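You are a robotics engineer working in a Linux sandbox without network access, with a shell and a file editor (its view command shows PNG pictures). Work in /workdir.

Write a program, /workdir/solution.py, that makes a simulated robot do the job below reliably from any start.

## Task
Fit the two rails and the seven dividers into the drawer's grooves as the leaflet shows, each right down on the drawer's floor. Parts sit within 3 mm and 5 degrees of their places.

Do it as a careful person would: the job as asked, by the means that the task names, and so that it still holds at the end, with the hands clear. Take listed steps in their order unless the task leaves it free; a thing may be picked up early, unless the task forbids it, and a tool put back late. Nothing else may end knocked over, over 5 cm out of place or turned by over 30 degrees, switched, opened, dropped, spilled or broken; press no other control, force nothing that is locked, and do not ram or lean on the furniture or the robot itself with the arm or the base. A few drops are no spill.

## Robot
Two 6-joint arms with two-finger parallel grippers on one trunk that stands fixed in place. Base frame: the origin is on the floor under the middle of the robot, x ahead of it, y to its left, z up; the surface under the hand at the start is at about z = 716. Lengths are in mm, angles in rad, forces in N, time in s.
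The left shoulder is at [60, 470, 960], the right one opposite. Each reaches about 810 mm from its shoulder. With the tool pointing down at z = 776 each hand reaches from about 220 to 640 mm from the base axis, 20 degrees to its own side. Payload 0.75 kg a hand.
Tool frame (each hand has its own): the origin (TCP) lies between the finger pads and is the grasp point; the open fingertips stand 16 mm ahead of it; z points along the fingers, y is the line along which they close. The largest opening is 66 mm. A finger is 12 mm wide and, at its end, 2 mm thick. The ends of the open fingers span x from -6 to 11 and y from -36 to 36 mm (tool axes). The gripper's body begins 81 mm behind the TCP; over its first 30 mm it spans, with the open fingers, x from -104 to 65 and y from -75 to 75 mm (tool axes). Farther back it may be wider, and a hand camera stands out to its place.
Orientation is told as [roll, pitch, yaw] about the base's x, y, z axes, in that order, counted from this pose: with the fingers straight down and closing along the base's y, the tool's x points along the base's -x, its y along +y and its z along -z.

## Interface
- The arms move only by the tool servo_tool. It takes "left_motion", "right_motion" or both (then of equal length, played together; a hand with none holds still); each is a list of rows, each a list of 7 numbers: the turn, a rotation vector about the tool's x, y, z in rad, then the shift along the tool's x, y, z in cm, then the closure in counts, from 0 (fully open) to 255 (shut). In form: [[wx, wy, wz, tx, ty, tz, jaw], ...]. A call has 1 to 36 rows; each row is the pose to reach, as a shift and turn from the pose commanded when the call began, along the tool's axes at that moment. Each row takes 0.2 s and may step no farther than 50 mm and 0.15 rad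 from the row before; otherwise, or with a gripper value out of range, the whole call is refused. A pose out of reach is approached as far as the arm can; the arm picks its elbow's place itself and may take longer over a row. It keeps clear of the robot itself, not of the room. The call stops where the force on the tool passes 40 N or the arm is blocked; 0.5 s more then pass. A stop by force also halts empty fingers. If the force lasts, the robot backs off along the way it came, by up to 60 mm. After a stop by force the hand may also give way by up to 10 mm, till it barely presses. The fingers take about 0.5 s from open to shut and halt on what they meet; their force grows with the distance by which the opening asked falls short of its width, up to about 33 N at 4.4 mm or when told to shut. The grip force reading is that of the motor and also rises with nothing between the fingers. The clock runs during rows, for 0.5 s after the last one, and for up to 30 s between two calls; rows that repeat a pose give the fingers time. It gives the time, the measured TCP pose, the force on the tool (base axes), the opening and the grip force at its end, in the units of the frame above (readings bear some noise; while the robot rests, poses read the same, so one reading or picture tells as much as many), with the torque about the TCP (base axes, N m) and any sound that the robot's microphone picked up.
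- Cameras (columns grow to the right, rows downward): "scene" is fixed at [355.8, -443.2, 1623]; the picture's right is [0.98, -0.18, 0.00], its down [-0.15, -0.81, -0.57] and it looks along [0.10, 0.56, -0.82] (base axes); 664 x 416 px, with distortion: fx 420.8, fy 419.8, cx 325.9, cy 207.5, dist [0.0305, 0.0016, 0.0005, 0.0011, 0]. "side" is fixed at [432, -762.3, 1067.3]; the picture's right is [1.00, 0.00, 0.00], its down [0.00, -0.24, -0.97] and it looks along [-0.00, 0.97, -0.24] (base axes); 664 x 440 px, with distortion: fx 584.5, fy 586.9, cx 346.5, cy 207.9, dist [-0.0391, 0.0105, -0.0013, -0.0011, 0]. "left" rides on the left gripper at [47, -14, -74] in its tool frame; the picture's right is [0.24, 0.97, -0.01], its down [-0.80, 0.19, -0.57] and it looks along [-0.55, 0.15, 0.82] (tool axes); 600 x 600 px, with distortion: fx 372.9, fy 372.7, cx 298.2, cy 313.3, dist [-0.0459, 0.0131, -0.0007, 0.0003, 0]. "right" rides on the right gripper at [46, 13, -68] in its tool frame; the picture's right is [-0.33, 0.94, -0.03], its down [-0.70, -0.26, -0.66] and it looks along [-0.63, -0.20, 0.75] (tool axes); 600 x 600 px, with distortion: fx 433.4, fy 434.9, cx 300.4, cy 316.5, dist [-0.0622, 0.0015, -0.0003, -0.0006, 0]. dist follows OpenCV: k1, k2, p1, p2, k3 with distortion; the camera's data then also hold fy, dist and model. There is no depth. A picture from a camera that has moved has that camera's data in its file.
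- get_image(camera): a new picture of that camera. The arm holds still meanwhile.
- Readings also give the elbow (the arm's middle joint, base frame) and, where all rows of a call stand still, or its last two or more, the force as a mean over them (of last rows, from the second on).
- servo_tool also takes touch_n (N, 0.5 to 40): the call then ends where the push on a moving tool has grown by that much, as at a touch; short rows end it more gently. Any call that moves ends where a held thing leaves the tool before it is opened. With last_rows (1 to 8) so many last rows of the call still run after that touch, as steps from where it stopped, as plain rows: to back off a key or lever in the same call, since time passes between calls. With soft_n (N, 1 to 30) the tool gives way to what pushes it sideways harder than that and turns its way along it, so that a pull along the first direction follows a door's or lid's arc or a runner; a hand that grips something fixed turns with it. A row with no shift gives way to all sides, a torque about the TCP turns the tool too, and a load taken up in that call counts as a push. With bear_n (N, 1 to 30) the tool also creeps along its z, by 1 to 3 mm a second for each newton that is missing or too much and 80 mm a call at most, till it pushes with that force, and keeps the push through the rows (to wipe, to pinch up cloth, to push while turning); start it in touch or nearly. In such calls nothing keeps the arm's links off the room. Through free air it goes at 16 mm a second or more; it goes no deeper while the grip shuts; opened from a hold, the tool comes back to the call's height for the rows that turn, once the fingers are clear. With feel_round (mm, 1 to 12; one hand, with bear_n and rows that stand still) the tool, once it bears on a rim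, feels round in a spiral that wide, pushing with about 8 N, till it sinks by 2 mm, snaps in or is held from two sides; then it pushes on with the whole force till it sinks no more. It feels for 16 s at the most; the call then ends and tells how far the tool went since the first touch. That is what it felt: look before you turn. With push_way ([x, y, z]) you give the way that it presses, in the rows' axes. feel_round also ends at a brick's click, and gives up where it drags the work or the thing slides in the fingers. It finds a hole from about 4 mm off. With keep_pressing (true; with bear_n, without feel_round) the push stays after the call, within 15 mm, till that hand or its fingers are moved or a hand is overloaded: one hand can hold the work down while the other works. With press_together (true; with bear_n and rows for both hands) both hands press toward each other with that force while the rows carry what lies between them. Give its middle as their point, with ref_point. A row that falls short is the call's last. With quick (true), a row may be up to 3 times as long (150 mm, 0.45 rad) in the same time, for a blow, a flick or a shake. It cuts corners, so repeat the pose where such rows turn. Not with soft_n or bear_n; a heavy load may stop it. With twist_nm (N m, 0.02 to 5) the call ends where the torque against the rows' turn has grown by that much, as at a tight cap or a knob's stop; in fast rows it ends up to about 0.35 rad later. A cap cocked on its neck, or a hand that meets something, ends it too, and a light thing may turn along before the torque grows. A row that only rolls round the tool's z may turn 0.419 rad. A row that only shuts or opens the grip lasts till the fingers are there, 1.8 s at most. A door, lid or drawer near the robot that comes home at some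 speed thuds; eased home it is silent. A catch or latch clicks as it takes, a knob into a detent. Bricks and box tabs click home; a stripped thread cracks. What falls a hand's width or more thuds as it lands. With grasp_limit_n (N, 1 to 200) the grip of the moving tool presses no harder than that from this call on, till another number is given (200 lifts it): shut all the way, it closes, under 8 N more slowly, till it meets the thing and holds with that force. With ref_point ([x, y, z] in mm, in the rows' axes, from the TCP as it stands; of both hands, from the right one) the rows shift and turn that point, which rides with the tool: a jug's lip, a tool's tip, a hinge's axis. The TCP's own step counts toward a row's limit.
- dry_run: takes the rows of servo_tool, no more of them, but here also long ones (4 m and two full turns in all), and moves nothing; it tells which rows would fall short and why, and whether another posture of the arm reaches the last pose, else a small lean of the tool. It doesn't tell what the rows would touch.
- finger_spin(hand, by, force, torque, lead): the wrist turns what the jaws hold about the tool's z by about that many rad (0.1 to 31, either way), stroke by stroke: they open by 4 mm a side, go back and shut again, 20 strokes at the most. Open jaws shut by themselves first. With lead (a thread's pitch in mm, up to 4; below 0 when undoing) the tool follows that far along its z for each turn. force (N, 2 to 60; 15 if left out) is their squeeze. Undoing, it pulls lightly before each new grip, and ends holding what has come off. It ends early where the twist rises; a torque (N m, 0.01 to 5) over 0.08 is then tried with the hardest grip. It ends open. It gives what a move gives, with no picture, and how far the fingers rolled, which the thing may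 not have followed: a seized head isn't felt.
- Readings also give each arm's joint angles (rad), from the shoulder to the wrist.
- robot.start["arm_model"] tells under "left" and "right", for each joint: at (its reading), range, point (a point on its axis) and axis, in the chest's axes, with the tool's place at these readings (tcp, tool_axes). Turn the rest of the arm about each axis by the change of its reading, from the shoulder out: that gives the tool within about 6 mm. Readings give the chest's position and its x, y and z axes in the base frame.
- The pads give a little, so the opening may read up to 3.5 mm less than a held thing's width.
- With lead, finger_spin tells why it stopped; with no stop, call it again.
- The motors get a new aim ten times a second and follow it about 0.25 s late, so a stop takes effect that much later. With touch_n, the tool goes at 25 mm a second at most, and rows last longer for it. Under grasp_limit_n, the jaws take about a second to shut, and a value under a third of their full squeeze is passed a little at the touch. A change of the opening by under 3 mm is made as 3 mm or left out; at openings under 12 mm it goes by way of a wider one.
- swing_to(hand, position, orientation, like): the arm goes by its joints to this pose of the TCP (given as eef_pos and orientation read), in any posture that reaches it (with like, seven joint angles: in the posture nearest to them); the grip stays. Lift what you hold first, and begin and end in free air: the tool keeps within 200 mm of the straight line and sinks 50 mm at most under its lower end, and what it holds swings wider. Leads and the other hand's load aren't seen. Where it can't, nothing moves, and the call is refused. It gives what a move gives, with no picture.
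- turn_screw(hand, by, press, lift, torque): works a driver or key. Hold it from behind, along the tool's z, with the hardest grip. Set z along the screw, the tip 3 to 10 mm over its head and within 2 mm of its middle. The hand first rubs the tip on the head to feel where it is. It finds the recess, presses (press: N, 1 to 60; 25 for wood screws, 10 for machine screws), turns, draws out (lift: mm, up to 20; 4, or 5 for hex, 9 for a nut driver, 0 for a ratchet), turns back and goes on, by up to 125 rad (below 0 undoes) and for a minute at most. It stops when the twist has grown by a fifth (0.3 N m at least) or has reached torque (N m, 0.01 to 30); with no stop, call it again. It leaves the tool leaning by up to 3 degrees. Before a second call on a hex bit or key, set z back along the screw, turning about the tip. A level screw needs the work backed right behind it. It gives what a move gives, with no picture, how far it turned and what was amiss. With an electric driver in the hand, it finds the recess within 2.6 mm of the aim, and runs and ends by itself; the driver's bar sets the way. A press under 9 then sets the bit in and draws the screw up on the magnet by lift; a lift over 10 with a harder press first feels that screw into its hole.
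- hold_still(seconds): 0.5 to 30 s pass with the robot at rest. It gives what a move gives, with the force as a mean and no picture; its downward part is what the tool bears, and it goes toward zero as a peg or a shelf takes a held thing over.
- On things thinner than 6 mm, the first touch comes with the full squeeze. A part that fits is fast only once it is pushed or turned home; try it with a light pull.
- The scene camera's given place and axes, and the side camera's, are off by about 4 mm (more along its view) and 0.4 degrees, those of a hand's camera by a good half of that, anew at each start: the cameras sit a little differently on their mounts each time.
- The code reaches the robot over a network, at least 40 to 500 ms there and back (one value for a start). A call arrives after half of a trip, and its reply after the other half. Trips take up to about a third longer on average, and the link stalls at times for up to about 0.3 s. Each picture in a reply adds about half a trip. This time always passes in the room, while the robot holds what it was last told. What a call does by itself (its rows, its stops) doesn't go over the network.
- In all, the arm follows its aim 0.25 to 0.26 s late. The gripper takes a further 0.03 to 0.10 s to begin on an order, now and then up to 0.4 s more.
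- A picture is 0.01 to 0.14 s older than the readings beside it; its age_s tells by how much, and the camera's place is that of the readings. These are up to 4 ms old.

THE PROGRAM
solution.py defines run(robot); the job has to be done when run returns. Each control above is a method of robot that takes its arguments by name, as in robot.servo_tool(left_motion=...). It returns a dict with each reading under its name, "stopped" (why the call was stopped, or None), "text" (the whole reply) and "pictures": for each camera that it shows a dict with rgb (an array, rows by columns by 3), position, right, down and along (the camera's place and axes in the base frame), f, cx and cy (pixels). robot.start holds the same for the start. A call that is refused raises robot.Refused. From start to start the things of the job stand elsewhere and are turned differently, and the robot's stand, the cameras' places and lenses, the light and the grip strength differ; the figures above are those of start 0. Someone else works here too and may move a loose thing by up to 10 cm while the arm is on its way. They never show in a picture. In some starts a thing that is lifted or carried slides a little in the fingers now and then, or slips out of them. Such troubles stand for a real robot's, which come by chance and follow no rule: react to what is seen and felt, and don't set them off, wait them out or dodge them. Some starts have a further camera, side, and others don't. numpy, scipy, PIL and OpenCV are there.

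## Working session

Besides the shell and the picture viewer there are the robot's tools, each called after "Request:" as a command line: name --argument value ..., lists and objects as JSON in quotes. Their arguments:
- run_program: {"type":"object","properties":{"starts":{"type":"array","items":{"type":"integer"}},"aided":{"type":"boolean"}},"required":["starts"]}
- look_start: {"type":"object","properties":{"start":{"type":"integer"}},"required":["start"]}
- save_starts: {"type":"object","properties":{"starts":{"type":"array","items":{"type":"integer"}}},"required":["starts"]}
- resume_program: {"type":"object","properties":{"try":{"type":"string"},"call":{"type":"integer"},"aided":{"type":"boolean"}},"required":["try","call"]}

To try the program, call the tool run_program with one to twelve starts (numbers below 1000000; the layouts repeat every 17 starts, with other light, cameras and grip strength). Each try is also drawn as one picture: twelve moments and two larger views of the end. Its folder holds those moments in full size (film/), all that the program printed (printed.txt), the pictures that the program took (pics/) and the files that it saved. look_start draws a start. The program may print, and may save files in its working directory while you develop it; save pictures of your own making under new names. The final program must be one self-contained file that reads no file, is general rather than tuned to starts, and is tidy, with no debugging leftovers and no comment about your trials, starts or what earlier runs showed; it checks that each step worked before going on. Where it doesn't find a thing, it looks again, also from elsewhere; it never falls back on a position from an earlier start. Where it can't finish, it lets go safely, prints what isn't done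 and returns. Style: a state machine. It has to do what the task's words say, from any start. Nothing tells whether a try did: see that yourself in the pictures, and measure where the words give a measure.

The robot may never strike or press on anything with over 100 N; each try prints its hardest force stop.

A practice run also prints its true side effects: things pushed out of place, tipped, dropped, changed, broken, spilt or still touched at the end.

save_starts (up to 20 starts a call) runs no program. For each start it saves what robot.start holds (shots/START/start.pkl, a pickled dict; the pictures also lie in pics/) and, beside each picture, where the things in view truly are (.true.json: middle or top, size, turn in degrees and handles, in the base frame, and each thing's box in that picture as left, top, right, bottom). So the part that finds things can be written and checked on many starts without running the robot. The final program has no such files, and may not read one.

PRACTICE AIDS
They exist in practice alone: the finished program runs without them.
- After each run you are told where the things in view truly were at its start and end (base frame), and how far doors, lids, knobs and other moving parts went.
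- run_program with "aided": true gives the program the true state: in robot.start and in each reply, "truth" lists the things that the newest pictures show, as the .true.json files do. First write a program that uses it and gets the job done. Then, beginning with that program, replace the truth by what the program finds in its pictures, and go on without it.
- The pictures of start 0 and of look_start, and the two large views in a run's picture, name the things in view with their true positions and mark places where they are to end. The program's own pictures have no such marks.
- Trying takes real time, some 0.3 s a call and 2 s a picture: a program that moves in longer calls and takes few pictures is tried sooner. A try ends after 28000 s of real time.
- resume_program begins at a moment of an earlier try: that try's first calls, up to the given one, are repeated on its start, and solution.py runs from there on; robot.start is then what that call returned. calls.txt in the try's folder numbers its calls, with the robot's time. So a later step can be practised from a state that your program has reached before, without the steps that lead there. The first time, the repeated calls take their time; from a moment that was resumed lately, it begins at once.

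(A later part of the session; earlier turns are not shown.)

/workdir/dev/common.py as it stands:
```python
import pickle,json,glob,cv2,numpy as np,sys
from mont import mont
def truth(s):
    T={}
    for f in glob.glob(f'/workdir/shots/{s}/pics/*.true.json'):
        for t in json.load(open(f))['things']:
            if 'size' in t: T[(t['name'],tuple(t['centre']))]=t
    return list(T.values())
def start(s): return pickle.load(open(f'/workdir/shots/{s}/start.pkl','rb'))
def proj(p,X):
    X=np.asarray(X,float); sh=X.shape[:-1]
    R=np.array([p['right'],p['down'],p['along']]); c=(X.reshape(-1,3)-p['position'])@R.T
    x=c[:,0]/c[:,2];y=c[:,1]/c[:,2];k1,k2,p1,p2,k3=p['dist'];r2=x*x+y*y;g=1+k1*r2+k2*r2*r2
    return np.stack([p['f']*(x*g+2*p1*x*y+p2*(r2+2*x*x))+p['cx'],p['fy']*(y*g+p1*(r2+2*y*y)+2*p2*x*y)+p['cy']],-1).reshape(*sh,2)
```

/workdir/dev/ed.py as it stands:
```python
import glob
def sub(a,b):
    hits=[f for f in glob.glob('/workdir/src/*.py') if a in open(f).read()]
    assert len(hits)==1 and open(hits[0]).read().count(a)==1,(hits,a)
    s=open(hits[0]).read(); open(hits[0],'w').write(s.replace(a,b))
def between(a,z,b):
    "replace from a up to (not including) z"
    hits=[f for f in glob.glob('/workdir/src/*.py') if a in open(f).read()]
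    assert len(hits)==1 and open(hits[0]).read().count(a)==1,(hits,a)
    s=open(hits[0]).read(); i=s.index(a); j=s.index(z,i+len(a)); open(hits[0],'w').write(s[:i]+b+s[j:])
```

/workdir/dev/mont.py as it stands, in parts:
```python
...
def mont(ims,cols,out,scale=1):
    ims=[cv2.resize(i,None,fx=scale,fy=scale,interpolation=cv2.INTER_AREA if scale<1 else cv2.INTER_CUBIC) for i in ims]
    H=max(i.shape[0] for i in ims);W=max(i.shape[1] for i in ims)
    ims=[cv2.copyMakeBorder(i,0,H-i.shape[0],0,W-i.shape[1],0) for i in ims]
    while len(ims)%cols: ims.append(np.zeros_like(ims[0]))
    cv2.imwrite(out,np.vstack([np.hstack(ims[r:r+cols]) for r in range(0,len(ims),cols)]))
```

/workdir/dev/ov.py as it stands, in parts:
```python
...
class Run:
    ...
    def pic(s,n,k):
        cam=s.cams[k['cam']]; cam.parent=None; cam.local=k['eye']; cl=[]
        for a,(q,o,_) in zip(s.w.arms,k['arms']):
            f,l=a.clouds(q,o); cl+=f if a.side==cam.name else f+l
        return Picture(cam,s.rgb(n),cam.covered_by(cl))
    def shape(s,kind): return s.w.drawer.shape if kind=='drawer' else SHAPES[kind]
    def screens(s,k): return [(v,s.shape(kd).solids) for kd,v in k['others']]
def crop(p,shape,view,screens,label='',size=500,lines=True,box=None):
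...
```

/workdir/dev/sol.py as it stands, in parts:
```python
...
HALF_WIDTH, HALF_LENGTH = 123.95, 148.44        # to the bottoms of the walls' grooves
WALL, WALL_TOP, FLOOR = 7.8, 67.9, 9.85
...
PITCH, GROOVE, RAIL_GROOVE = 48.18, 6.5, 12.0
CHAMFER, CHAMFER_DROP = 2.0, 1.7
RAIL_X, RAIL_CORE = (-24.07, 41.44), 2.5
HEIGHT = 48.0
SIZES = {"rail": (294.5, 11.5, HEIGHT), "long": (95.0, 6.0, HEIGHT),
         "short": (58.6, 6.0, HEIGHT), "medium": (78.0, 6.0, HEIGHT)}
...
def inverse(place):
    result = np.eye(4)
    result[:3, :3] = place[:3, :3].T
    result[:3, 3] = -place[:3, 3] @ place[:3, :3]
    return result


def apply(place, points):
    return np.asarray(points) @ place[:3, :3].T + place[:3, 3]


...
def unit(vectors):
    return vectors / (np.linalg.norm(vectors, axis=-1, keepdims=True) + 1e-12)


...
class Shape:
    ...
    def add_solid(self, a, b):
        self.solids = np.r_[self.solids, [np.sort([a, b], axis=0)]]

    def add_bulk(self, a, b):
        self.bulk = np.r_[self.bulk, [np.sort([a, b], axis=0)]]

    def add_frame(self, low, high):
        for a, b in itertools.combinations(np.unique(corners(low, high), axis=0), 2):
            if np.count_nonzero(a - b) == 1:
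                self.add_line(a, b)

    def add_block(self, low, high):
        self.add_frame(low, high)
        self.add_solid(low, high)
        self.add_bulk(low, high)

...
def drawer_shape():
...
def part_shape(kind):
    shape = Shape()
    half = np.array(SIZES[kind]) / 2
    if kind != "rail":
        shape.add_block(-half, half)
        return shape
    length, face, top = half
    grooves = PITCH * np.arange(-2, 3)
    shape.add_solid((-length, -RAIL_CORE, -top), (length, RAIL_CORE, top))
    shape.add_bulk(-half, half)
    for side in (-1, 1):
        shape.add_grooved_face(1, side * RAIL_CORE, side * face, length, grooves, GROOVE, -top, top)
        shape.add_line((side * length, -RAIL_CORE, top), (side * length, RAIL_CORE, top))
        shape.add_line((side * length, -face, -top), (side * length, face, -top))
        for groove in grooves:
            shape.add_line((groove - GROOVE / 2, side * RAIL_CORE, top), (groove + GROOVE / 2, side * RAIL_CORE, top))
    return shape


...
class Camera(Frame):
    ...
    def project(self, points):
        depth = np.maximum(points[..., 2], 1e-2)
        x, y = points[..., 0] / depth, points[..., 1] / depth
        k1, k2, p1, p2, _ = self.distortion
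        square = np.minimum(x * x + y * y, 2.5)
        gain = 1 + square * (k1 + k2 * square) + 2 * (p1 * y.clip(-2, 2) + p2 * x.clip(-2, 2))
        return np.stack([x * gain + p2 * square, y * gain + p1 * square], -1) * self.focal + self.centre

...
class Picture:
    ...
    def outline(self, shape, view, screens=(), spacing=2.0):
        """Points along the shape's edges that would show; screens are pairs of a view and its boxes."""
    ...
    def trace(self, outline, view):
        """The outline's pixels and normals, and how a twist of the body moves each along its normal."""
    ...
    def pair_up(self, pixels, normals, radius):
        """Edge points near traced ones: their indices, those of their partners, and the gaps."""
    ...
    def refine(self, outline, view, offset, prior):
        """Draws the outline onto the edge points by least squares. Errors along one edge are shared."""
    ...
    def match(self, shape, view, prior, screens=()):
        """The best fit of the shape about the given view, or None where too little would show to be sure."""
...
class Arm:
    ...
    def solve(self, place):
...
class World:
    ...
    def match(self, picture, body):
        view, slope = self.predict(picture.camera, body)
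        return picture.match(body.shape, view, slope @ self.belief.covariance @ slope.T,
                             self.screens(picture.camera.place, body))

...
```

```bash
cd /workdir && ./py - <<'E'
from ov import *
r=Run('6_9')
for n,k in r.sees:
    if k['kind'] in('long','short'): print(n,k['cam'],k['kind'],k['parent'],k['n'],round(k['sup'],2),np.round(k['view'][:3,3]),np.round(inverse(k['view'])[:3,3]))
E
```

```text
173 right long Body 267 0.78 [ -8. -83. 140.] [ 71. -20. 145.]
189 left long Arm 214 0.58 [-20. -29. 247.] [ 46. 232.  77.]
190 right long Arm 154 0.7 [ -5. -19.  95.] [-68.  17.  67.]
197 left long Arm 199 0.63 [-15. -52. 255.] [ 42. 237. 102.]
198 right long Arm 157 0.79 [ -5. -19.  95.] [-68.  17.  66.]
200 left long Arm 193 0.7 [-14. -60. 256.] [ 39. 238. 107.]
201 right long Arm 157 0.78 [ -5. -18.  94.] [-68.  17.  65.]
209 left long Arm 201 0.66 [-15. -53. 255.] [ 42. 237. 100.]
210 right long Arm 157 0.74 [ -5. -18.  95.] [-68.  18.  66.]
212 left long Arm 192 0.71 [-15. -63. 259.] [ 40. 238. 113.]
213 right long Arm 159 0.74 [ -4. -18.  95.] [-69.  17.  65.]
220 left long Arm 184 0.71 [-15. -68. 259.] [ 41. 238. 116.]
221 right long Arm 159 0.83 [ -5. -18.  95.] [-69.  17.  65.]
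229 left long Arm 197 0.66 [-15. -55. 256.] [ 41. 238. 104.]
230 right long Arm 157 0.76 [ -5. -19.  94.] [-69.  17.  65.]
236 left long Arm 201 0.59 [-16. -51. 252.] [ 43. 234.  98.]
237 right long Arm 157 0.74 [ -5. -18.  95.] [-69.  17.  65.]
243 left long Arm 195 0.66 [-16. -56. 256.] [ 42. 237. 105.]
244 right long Arm 157 0.79 [ -5. -19.  94.] [-69.  17.  65.]
246 left long Arm 192 0.71 [-15. -61. 257.] [ 42. 237. 109.]
247 right long Arm 157 0.77 [ -5. -18.  94.] [-69.  17.  65.]
249 left long Arm 184 0.72 [-15. -68. 258.] [ 42. 237. 116.]
250 right long Arm 158 0.79 [ -5. -19.  94.] [-69.  17.  64.]
258 left long Arm 198 0.66 [-16. -54. 254.] [ 43. 236. 102.]
259 right long Arm 158 0.73 [ -5. -19.  95.] [-69.  17.  65.]
262 left long Arm 198 0.65 [-15. -54. 255.] [ 42. 237. 103.]
263 right long Arm 157 0.75 [ -5. -19.  95.] [-69.  17.  65.]
269 left long Arm 202 0.64 [-15. -53. 253.] [ 41. 236.  98.]
270 right long Arm 157 0.75 [ -5. -19.  95.] [-69.  17.  65.]
272 left long Arm 191 0.69 [-15. -61. 258.] [ 41. 239. 109.]
273 right long Arm 159 0.77 [ -5. -18.  94.] [-70.  17.  64.]
279 left long Arm 169 0.71 [-15. -75. 260.] [ 43. 237. 124.]
280 right long Arm 158 0.84 [ -5. -19.  94.] [-70.  17.  64.]
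282 left long Arm 52 0.48 [ -13. -113.  267.] [ 40. 238. 162.]
288 left long Body 126 0.66 [ -13. -115.  268.] [ 41. 237. 165.]
289 right long Body 225 0.6 [ -6. -70. 129.] [-74.  18. 126.]
291 right long Body 349 0.44 [ -3. -64. 165.] [-30.  21. 173.]
296 right long Body 196 0.45 [ -2. -40. 127.] [-31.  17. 128.]
300 right long Body 240 0.44 [ -3. -21.  97.] [-30.  16.  94.]
306 left long Arm 200 0.55 [-14.   7. 302.] [127. 258.  94.]
307 right long Arm 182 0.62 [ -4. -19.  95.] [-31.  16.  91.]
314 left long Arm 195 0.45 [-28.  -1. 306.] [126. 257. 113.]
315 right long Arm 182 0.64 [ -4. -19.  95.] [-31.  16.  91.]
317 left long Arm 192 0.45 [-33.  -4. 309.] [126. 259. 117.]
318 right long Arm 179 0.63 [ -4. -18.  96.] [-32.  16.  91.]
325 left long Arm 166 0.45 [-45. -10. 314.] [127. 259. 132.]
326 right long Arm 181 0.64 [ -4. -18.  95.] [-31.  16.  91.]
328 left long Arm 88 0.52 [-77. -28. 324.] [128. 258. 170.]
329 right long Arm 182 0.43 [ -4. -18.  96.] [-31.  16.  91.]
331 left long Arm 88 0.59 [-78. -29. 324.] [126. 258. 172.]
332 right long Arm 181 0.42 [ -4. -18.  96.] [-31.  15.  92.]
337 left long Body 98 0.8 [-79. -29. 325.] [127. 257. 175.]
338 right long Body 273 0.49 [  2. -49. 153.] [-32.  13. 158.]
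340 right short Body 181 0.61 [  3. -76. 153.] [ 40. -14. 166.]
345 right short Body 240 0.56 [  0. -43. 123.] [ 45. -14. 121.]
351 right short Body 229 0.51 [ -3. -20.  97.] [ 45. -16.  87.]
355 right short Arm 181 0.8 [ -4. -18.  94.] [-43.  17.  84.]
362 right short NoneType 300 0.78 [ -3. -59. 148.] [-45.  18. 152.]
366 left short NoneType 241 0.83 [  5. -45. 172.] [ 55.  14. 169.]
370 left short NoneType 283 0.82 [  2. -25. 137.] [ 52.  13. 129.]
373 left short NoneType 275 0.75 [ -1.  -6. 107.] [53. 13. 93.]
378 right short Arm 206 0.6 [-47.  23. 231.] [ -72. -220.   50.]
379 left short Arm 154 0.6 [ -1.  -5. 106.] [-51. -12.  92.]
386 right short Arm 197 0.6 [-38.   5. 241.] [ -77. -222.   65.]
387 left short Arm 152 0.58 [ -1.  -5. 106.] [-51. -12.  92.]
393 right short Arm 197 0.64 [-39.   4. 241.] [ -79. -222.   65.]
394 left short Arm 152 0.6 [ -1.  -5. 105.] [-51. -12.  92.]
400 right short Arm 196 0.62 [-39.   4. 241.] [ -79. -222.   64.]
401 left short Arm 153 0.6 [ -1.  -5. 105.] [-51. -13.  92.]
403 right short Arm 194 0.61 [-38.   2. 242.] [ -78. -222.   66.]
404 left short Arm 153 0.62 [ -1.  -5. 105.] [-51. -13.  92.]
```

```bash
cd /workdir && rm -f view/a.png; ./py dev/ov.py 6_9 '173:l:None:n' '197:l:None:n' '362:s:None:n' '370:s:None:n' '378:s:None:n' '355:s:None:n'
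```

```text
(no output)
```

View /workdir/view/a.png

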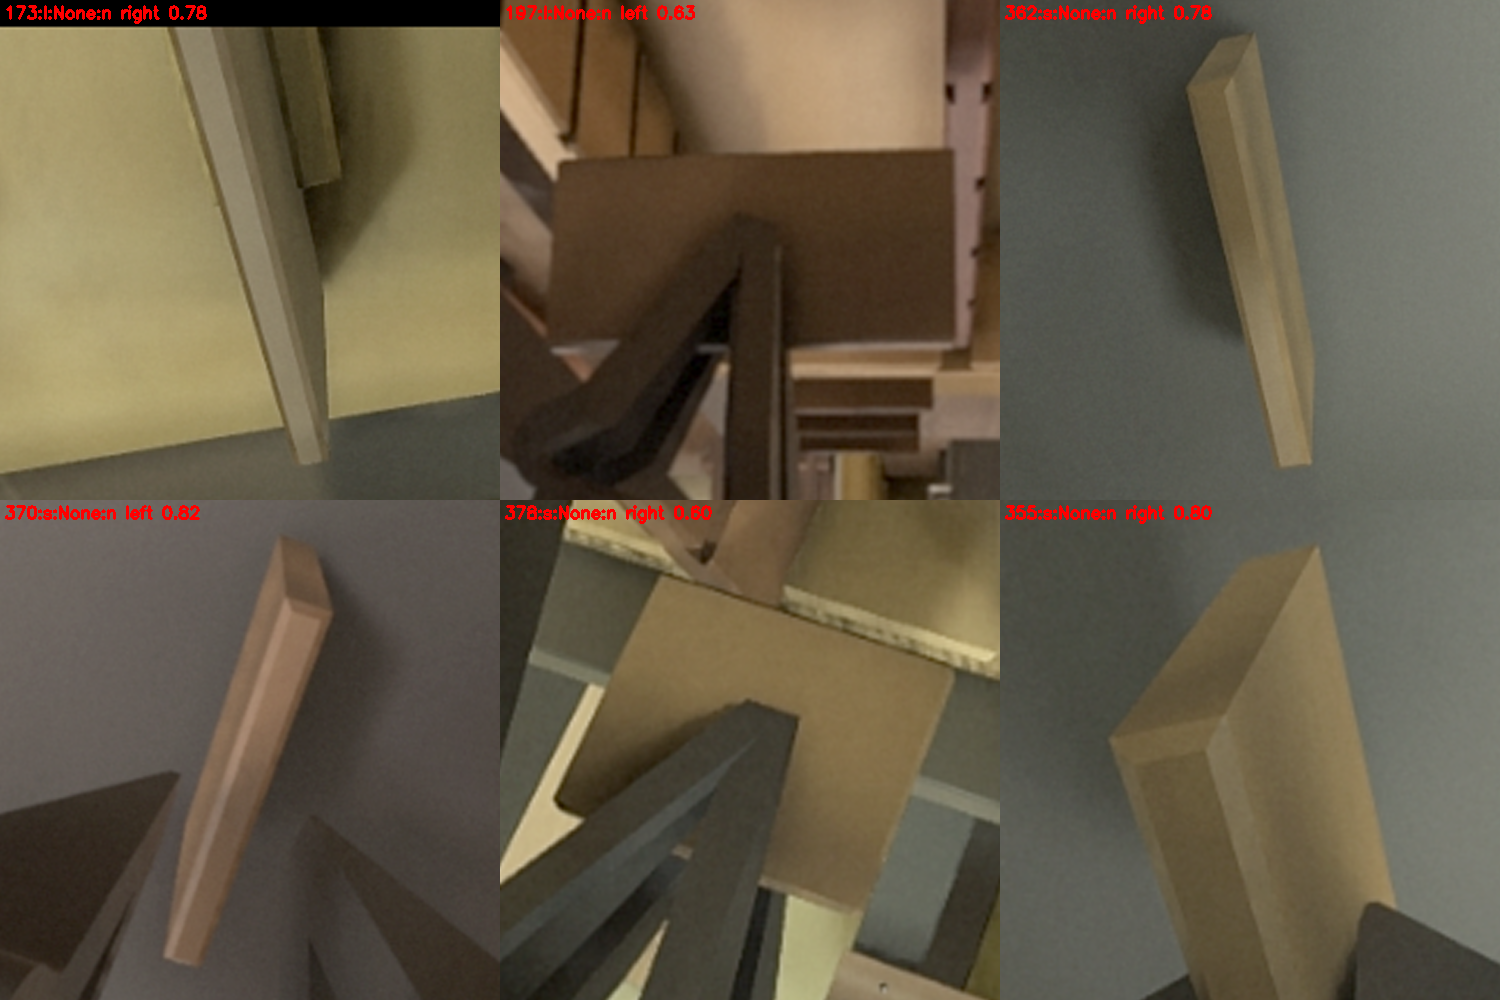

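```bash
cd /workdir && ./py - <<'E'
from ed import *
sub('''CHAMFER, CHAMFER_DROP = 2.0, 1.7
''','''CHAMFER, CHAMFER_DROP = 2.0, 1.7               # at the grooves' mouths
BEVEL, BEVEL_DROP = 1.1, 2.0                    # round a divider's top
''')
sub('''        shape.add_block(-half, half)
        return shape
    length''','''        shoulder, crest = half - (0, 0, BEVEL_DROP), half - (BEVEL, BEVEL, 0)
        shape.add_frame(-half, shoulder)
        shape.add_frame(crest * (-1, -1, 1), crest)
        shape.add_solid(-half, shoulder)
        shape.add_solid(crest * (-1, -1, 0), crest)
        shape.add_bulk(-half, half)
        return shape
    length''')
E
./build
cat > dev/ba.py <<'E'
from ov import *
def setp(P):
    for k,v in P.items():
        if '.' in k:
            a,i=k.split('.'); s=list(sol.SIZES[a]); s[int(i)]=v; sol.SIZES[a]=tuple(s)
        elif k=='T':
            for a in('long','short','medium'): s=list(sol.SIZES[a]); s[1]=v; sol.SIZES[a]=tuple(s)
        else: setattr(sol,k,v)
def mk(kind): return sol.drawer_shape() if kind=='drawer' else sol.part_shape(kind)
def ba(items,P,its=6):
    "items: list of [picture,kind,view,screens]"
    names=list(P); kinds={i[1] for i in items}
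    for it in range(its):
        setp(P); S={k:mk(k) for k in kinds}; D={k:[] for k in kinds}
        for n in names:
            setp({**P,n:P[n]+.01})
            for k in kinds: D[k].append((mk(k).edges-S[k].edges)/.01)
        setp(P); H=np.eye(len(names))*.3; g=np.zeros(len(names)); sup=[]
        for item in items:
            p,kind,view,scr=item; o=p.outline(S[kind],view,scr,1.5)
            if len(o.points)<30: continue
            f=p.refine(o,view,np.zeros(6),np.diag([2,2,2,.02,.02,.02])**2); item[2]=view=f.view; sup.append(f.support)
            px,nr,sl=p.trace(o,view); rad=2.0 if it<2 else 1.5
            fd,pa,gaps=p.pair_up(px,nr,rad); e=o.edge[pa]; E=S[kind].edges[e]
            sh=np.linalg.norm(o.points[pa]-E[:,0],axis=1)/np.linalg.norm(E[:,1]-E[:,0],axis=1)
            Jp=np.array([((d[e,0]*(1-sh[:,None])+d[e,1]*sh[:,None])*sl[pa,:3]).sum(1) for d in D[kind]]).T
            w=p.strength[fd]*(1-(gaps/rad)**2)**2/(.25+.03*np.bincount(o.edge)[e]); J=sl[pa]
            A=J.T*w@J+np.diag([.1,.1,.1,1e3,1e3,1e3]); B=J.T*w@Jp; K=np.linalg.solve(A,B)
            H+=Jp.T*w@Jp-B.T@K; g+=Jp.T@(w*gaps)-K.T@(J.T@(w*gaps))
        st=np.linalg.solve(H,g)*1.3; sd=np.sqrt(np.diag(np.linalg.inv(H)))
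        for n,s in zip(names,st): P[n]+=s
        print(round(np.mean(sup),3),' '.join(f'{n}={P[n]:.2f}'+(f'({s:.2f})' if it==its-1 else '') for n,s in zip(names,sd)))
    return P
def gather(r,pred): return [[r.pic(n,k),k['kind'],k['view'],r.screens(k)] for n,k in r.sees if pred(n,k)]
E
./py - <<'E'
from ba import *
r=Run('6_9')
it=gather(r,lambda n,k:k['kind'] in('long','short') and n in(173,189,197,198,220,221,249,288,289,291,296,300,306,307,314,337,338,340,345,351,355,362,366,370,373,378,379,386,403))
P=ba(it,{'BEVEL':1.1,'BEVEL_DROP':2.,'T':6.,'long.0':95.,'short.0':58.6},10)
ims=[crop(p,mk(k),v,s) for p,k,v,s in it]
mont([ims[i] for i in (0,2,21,23,25,20)],3,'view/a.png',1)
for t in truth(9): print(t['name'],t['size'])
E
```

```text
1491 solution.py
0.589 BEVEL=1.13 BEVEL_DROP=1.61 T=6.25 long.0=94.85 short.0=58.98
0.616 BEVEL=1.17 BEVEL_DROP=1.22 T=6.30 long.0=94.55 short.0=59.39
0.622 BEVEL=1.19 BEVEL_DROP=1.24 T=6.32 long.0=94.57 short.0=59.60
0.621 BEVEL=1.19 BEVEL_DROP=1.23 T=6.32 long.0=94.58 short.0=59.70
0.621 BEVEL=1.19 BEVEL_DROP=1.22 T=6.33 long.0=94.58 short.0=59.76
0.621 BEVEL=1.19 BEVEL_DROP=1.22 T=6.33 long.0=94.56 short.0=59.77
0.621 BEVEL=1.19 BEVEL_DROP=1.21 T=6.33 long.0=94.55 short.0=59.81
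0.622 BEVEL=1.19 BEVEL_DROP=1.21 T=6.34 long.0=94.54 short.0=59.85
0.621 BEVEL=1.19 BEVEL_DROP=1.20 T=6.34 long.0=94.53 short.0=59.86
0.622 BEVEL=1.19(0.01) BEVEL_DROP=1.21(0.03) T=6.34(0.03) long.0=94.52(0.36) short.0=59.87(0.24)
grooved rail [284.0, 11.0, 46.0]
grooved rail [284.0, 11.0, 46.0]
long divider [6.0, 92.0, 46.0]
long divider [6.0, 92.0, 46.0]
short divider [6.0, 57.0, 46.0]
short divider [6.0, 57.0, 46.0]
short divider [6.0, 57.0, 46.0]
medium divider [6.0, 75.0, 46.0]
medium divider [6.0, 75.0, 46.0]
cutlery drawer [344.0, 278.0, 93.0]
drawer job board [835.0, 315.0, 26.0]
drawer leaflet [420.0, 193.0, 265.0]
drawer leaflet riser [430.0, 190.0, 70.0]
```

View /workdir/view/a.png

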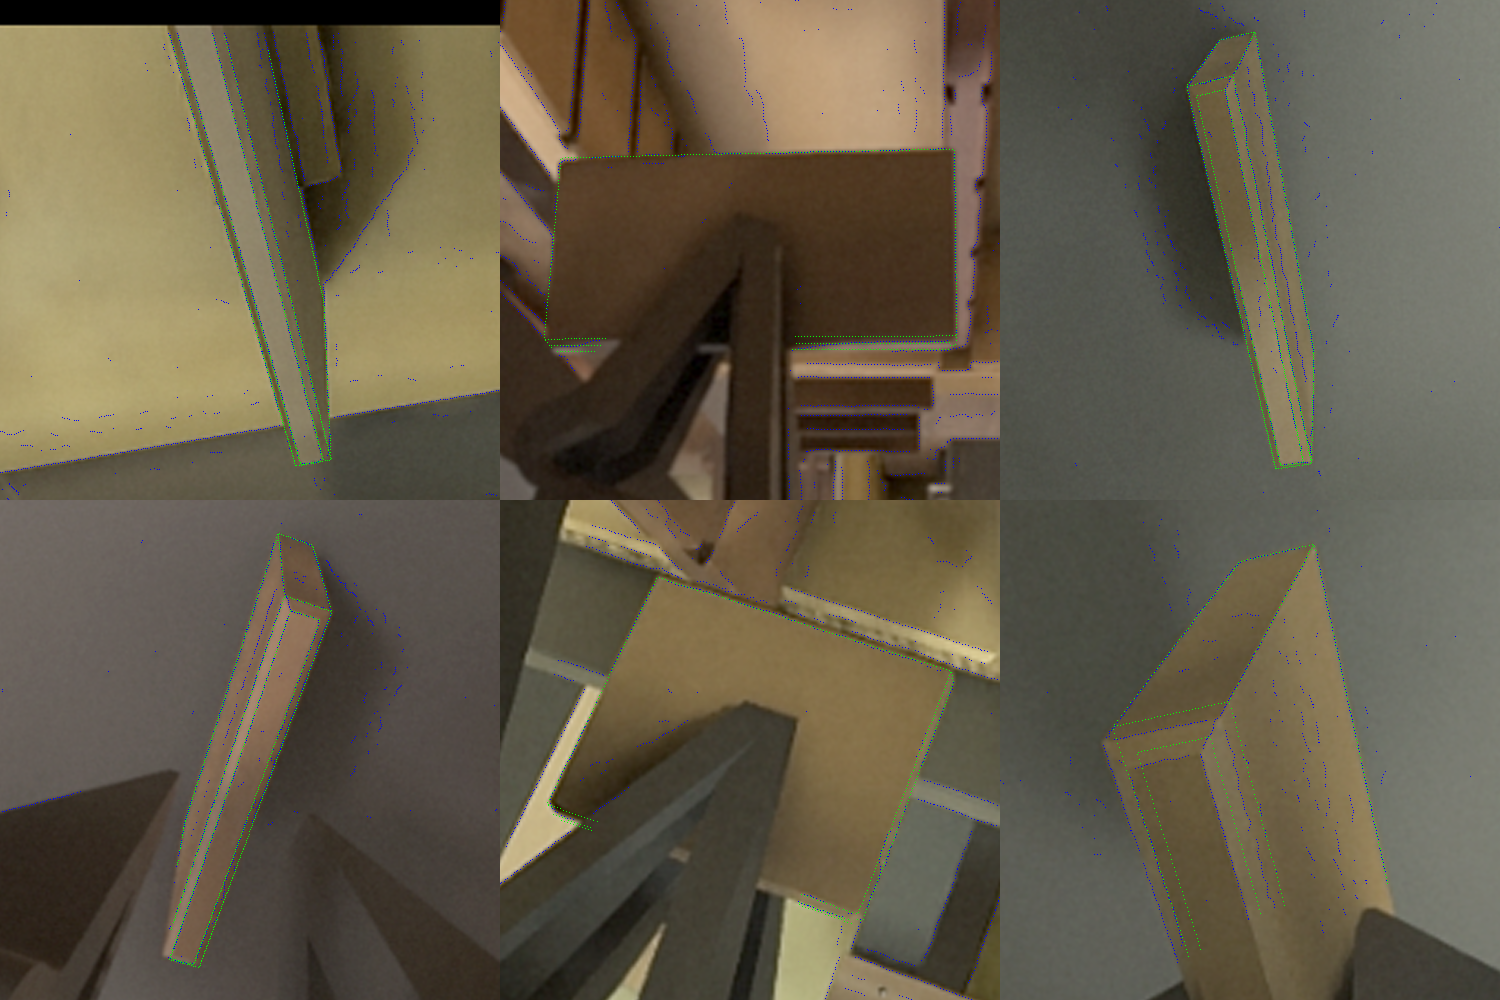

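```bash
cd /workdir && cat >> dev/ba.py <<'E'
def rematch(items,sp=(3,1,3,.02,.03,.02),n=4):
    for i in items:
        p,k,v,s=i; fs=[p.match(mk(k),v,np.diag(np.square(sp)),s) for _ in range(n)]; fs=[f for f in fs if f]
        if fs: f=max(fs,key=lambda f:f.merit); i[2]=f.view; print(round(f.support,2),end=' ')
    print()
E
rm view/a.png; ./py - <<'E'
from ba import *
r=Run('6_9')
it=gather(r,lambda n,k:k['kind'] in('long','short') and n in(173,189,197,198,220,221,249,288,289,291,296,300,306,307,314,337,338,340,345,351,355,362,366,370,373,378,379,386,403))
P={'BEVEL':1.2,'BEVEL_DROP':1.2,'T':6.,'long.0':95.5,'short.0':59.2}
setp(P); rematch(it)
P=ba(it,P,5)
ims=[crop(p,mk(k),v,s) for p,k,v,s in it]
mont([ims[i] for i in (3,2,13,23,25,20)],3,'view/a.png',1)
import collections
A=collections.defaultdict(list)
for s in range(17):
    T=truth(s); sc=[t['size'][0] for t in T if t['name']=='drawer job board'][0]/866.4
    for t in T:
        if 'div' in t['name'] or 'rail' in t['name']: A[t['name']].append([(max(t['size'])-.5)/sc,(max(t['size'])+.5)/sc,(t['size'][2]-.5)/sc,(t['size'][2]+.5)/sc,(min(t['size'])-.5)/sc,(min(t['size'])+.5)/sc])
for k,v in A.items(): v=np.array(v); print(k,v[:,::2].max(0),v[:,1::2].min(0))
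E
```

```text
0.83 0.6 0.62 0.7 0.73 0.62 0.6 0.49 0.53 0.69 0.59 0.71 0.48 0.67 0.63 0.66 0.67 0.69 0.79 0.69 0.8 0.83 0.74 0.63 0.59 0.63 0.65 
0.645 BEVEL=1.18 BEVEL_DROP=1.27 T=6.26 long.0=96.26 short.0=59.50
0.649 BEVEL=1.19 BEVEL_DROP=1.22 T=6.28 long.0=96.58 short.0=59.55
0.651 BEVEL=1.19 BEVEL_DROP=1.21 T=6.29 long.0=96.86 short.0=59.60
0.653 BEVEL=1.19 BEVEL_DROP=1.20 T=6.30 long.0=97.05 short.0=59.63
0.654 BEVEL=1.19(0.01) BEVEL_DROP=1.20(0.03) T=6.31(0.03) long.0=97.14(0.37) short.0=59.66(0.25)
grooved rail [295.19  48.13  11.53] [295.2   48.24  11.59]
long divider [95.4  48.13  5.73] [95.54 48.24  6.28]
short divider [58.91 48.13  5.73] [58.94 48.24  6.28]
medium divider [78.17 48.13  5.73] [78.27 48.24  6.28]
```

View /workdir/view/a.png

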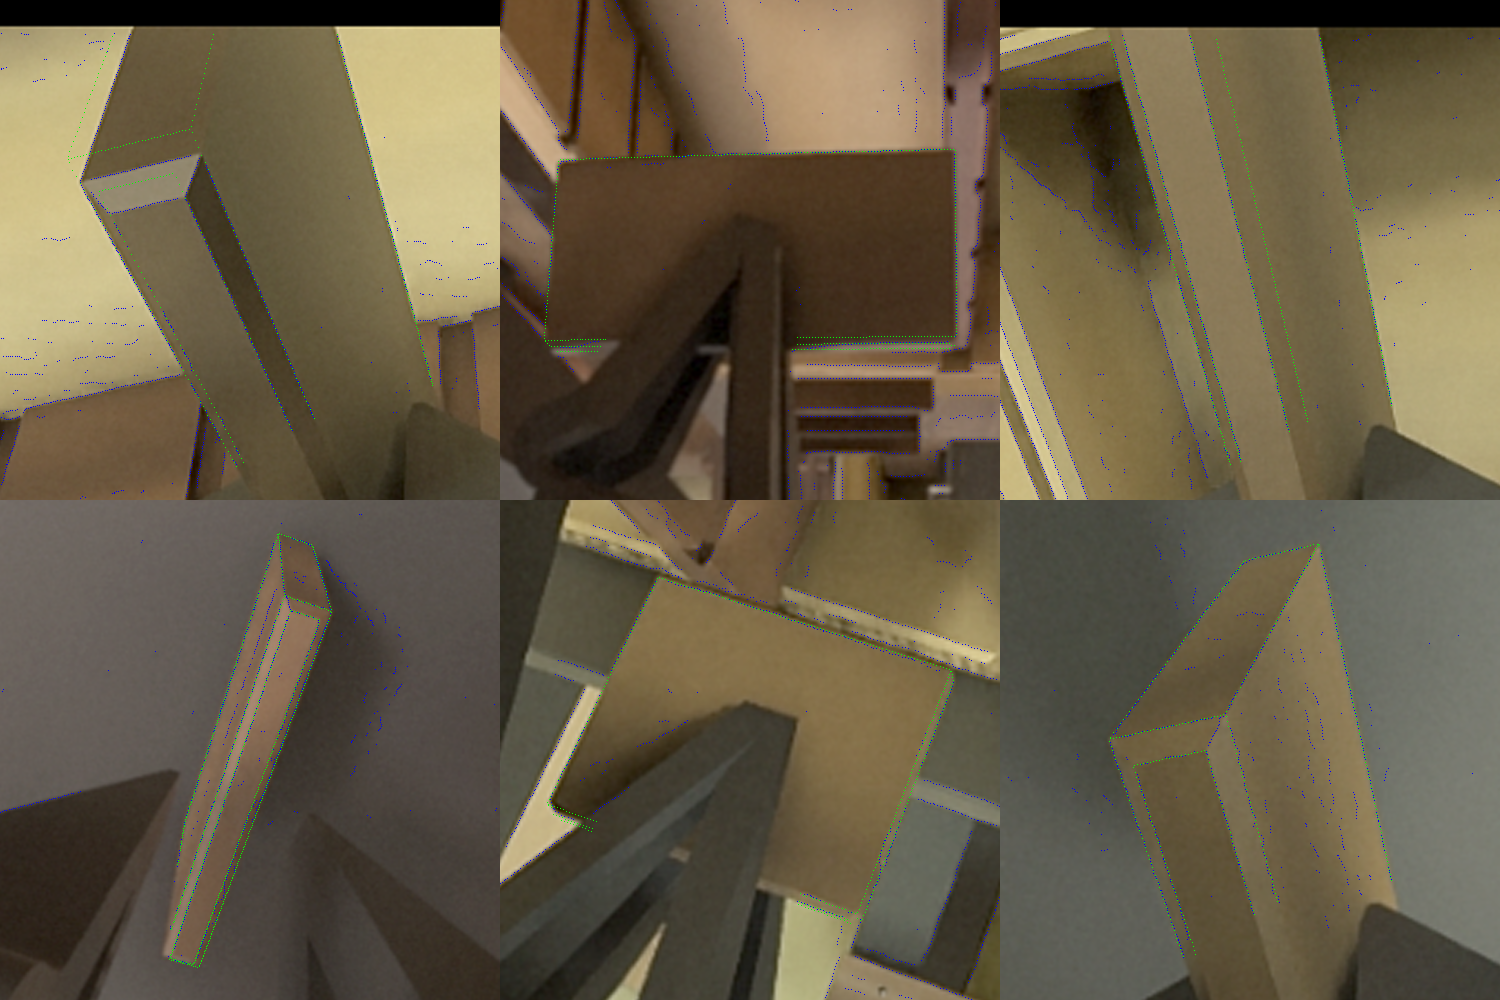

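```bash
cd /workdir && rm view/a.png; ./py - <<'E'
from ba import *
L=[]
for rn in('6_9','6_0'):
  r=Run(rn)
  for n,k in r.sees:
    if k['kind']!='drawer' or k['cam']=='scene': continue
    cam=r.cams[k['cam']]; eye=inverse(k['view'])[:3,3]
    for x in RAIL_X:
        for s in(-1,1):
            P=np.array([x,s*HALF_LENGTH,WALL_TOP-4]); c=apply(k['view'],P); uv=cam.project(c)
            if c[2]>0 and (uv>30).all() and uv[0]<570 and uv[1]<330 and (eye-P)[1]*s<0 and (n<85 or x<0 and n<135): L.append((np.linalg.norm(c)/cam.focal[0],r,n,k,P,unit(eye-P)))
L.sort(key=lambda l:l[0]); ims=[]
for d,r,n,k,P,u in L[:6]:
    print(r.d,n,round(d,2),P,u)
    ims.append(crop(r.pic(n,k),r.shape('drawer'),k['view'],r.screens(k),str(n),lines=False,box=[*P,18/d]))
mont(ims,3,'view/a.png',1)
E
```

```text
/workdir/runs/006_start9 133 0.76 [ -24.07 -148.44   63.9 ] [-0.73  0.25  0.63]
/workdir/runs/006_start9 32 0.86 [ -24.07 -148.44   63.9 ] [-0.88  0.07  0.47]
/workdir/runs/006_start9 80 0.86 [ 41.44 148.44  63.9 ] [-0.49 -0.79  0.38]
/workdir/runs/006_start9 35 0.86 [-24.07 148.44  63.9 ] [-0.88 -0.06  0.47]
/workdir/runs/006_start9 49 0.89 [ -24.07 -148.44   63.9 ] [-0.12  0.15  0.98]
/workdir/runs/006_start9 133 0.91 [-24.07 148.44  63.9 ] [-0.61 -0.58  0.53]
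```

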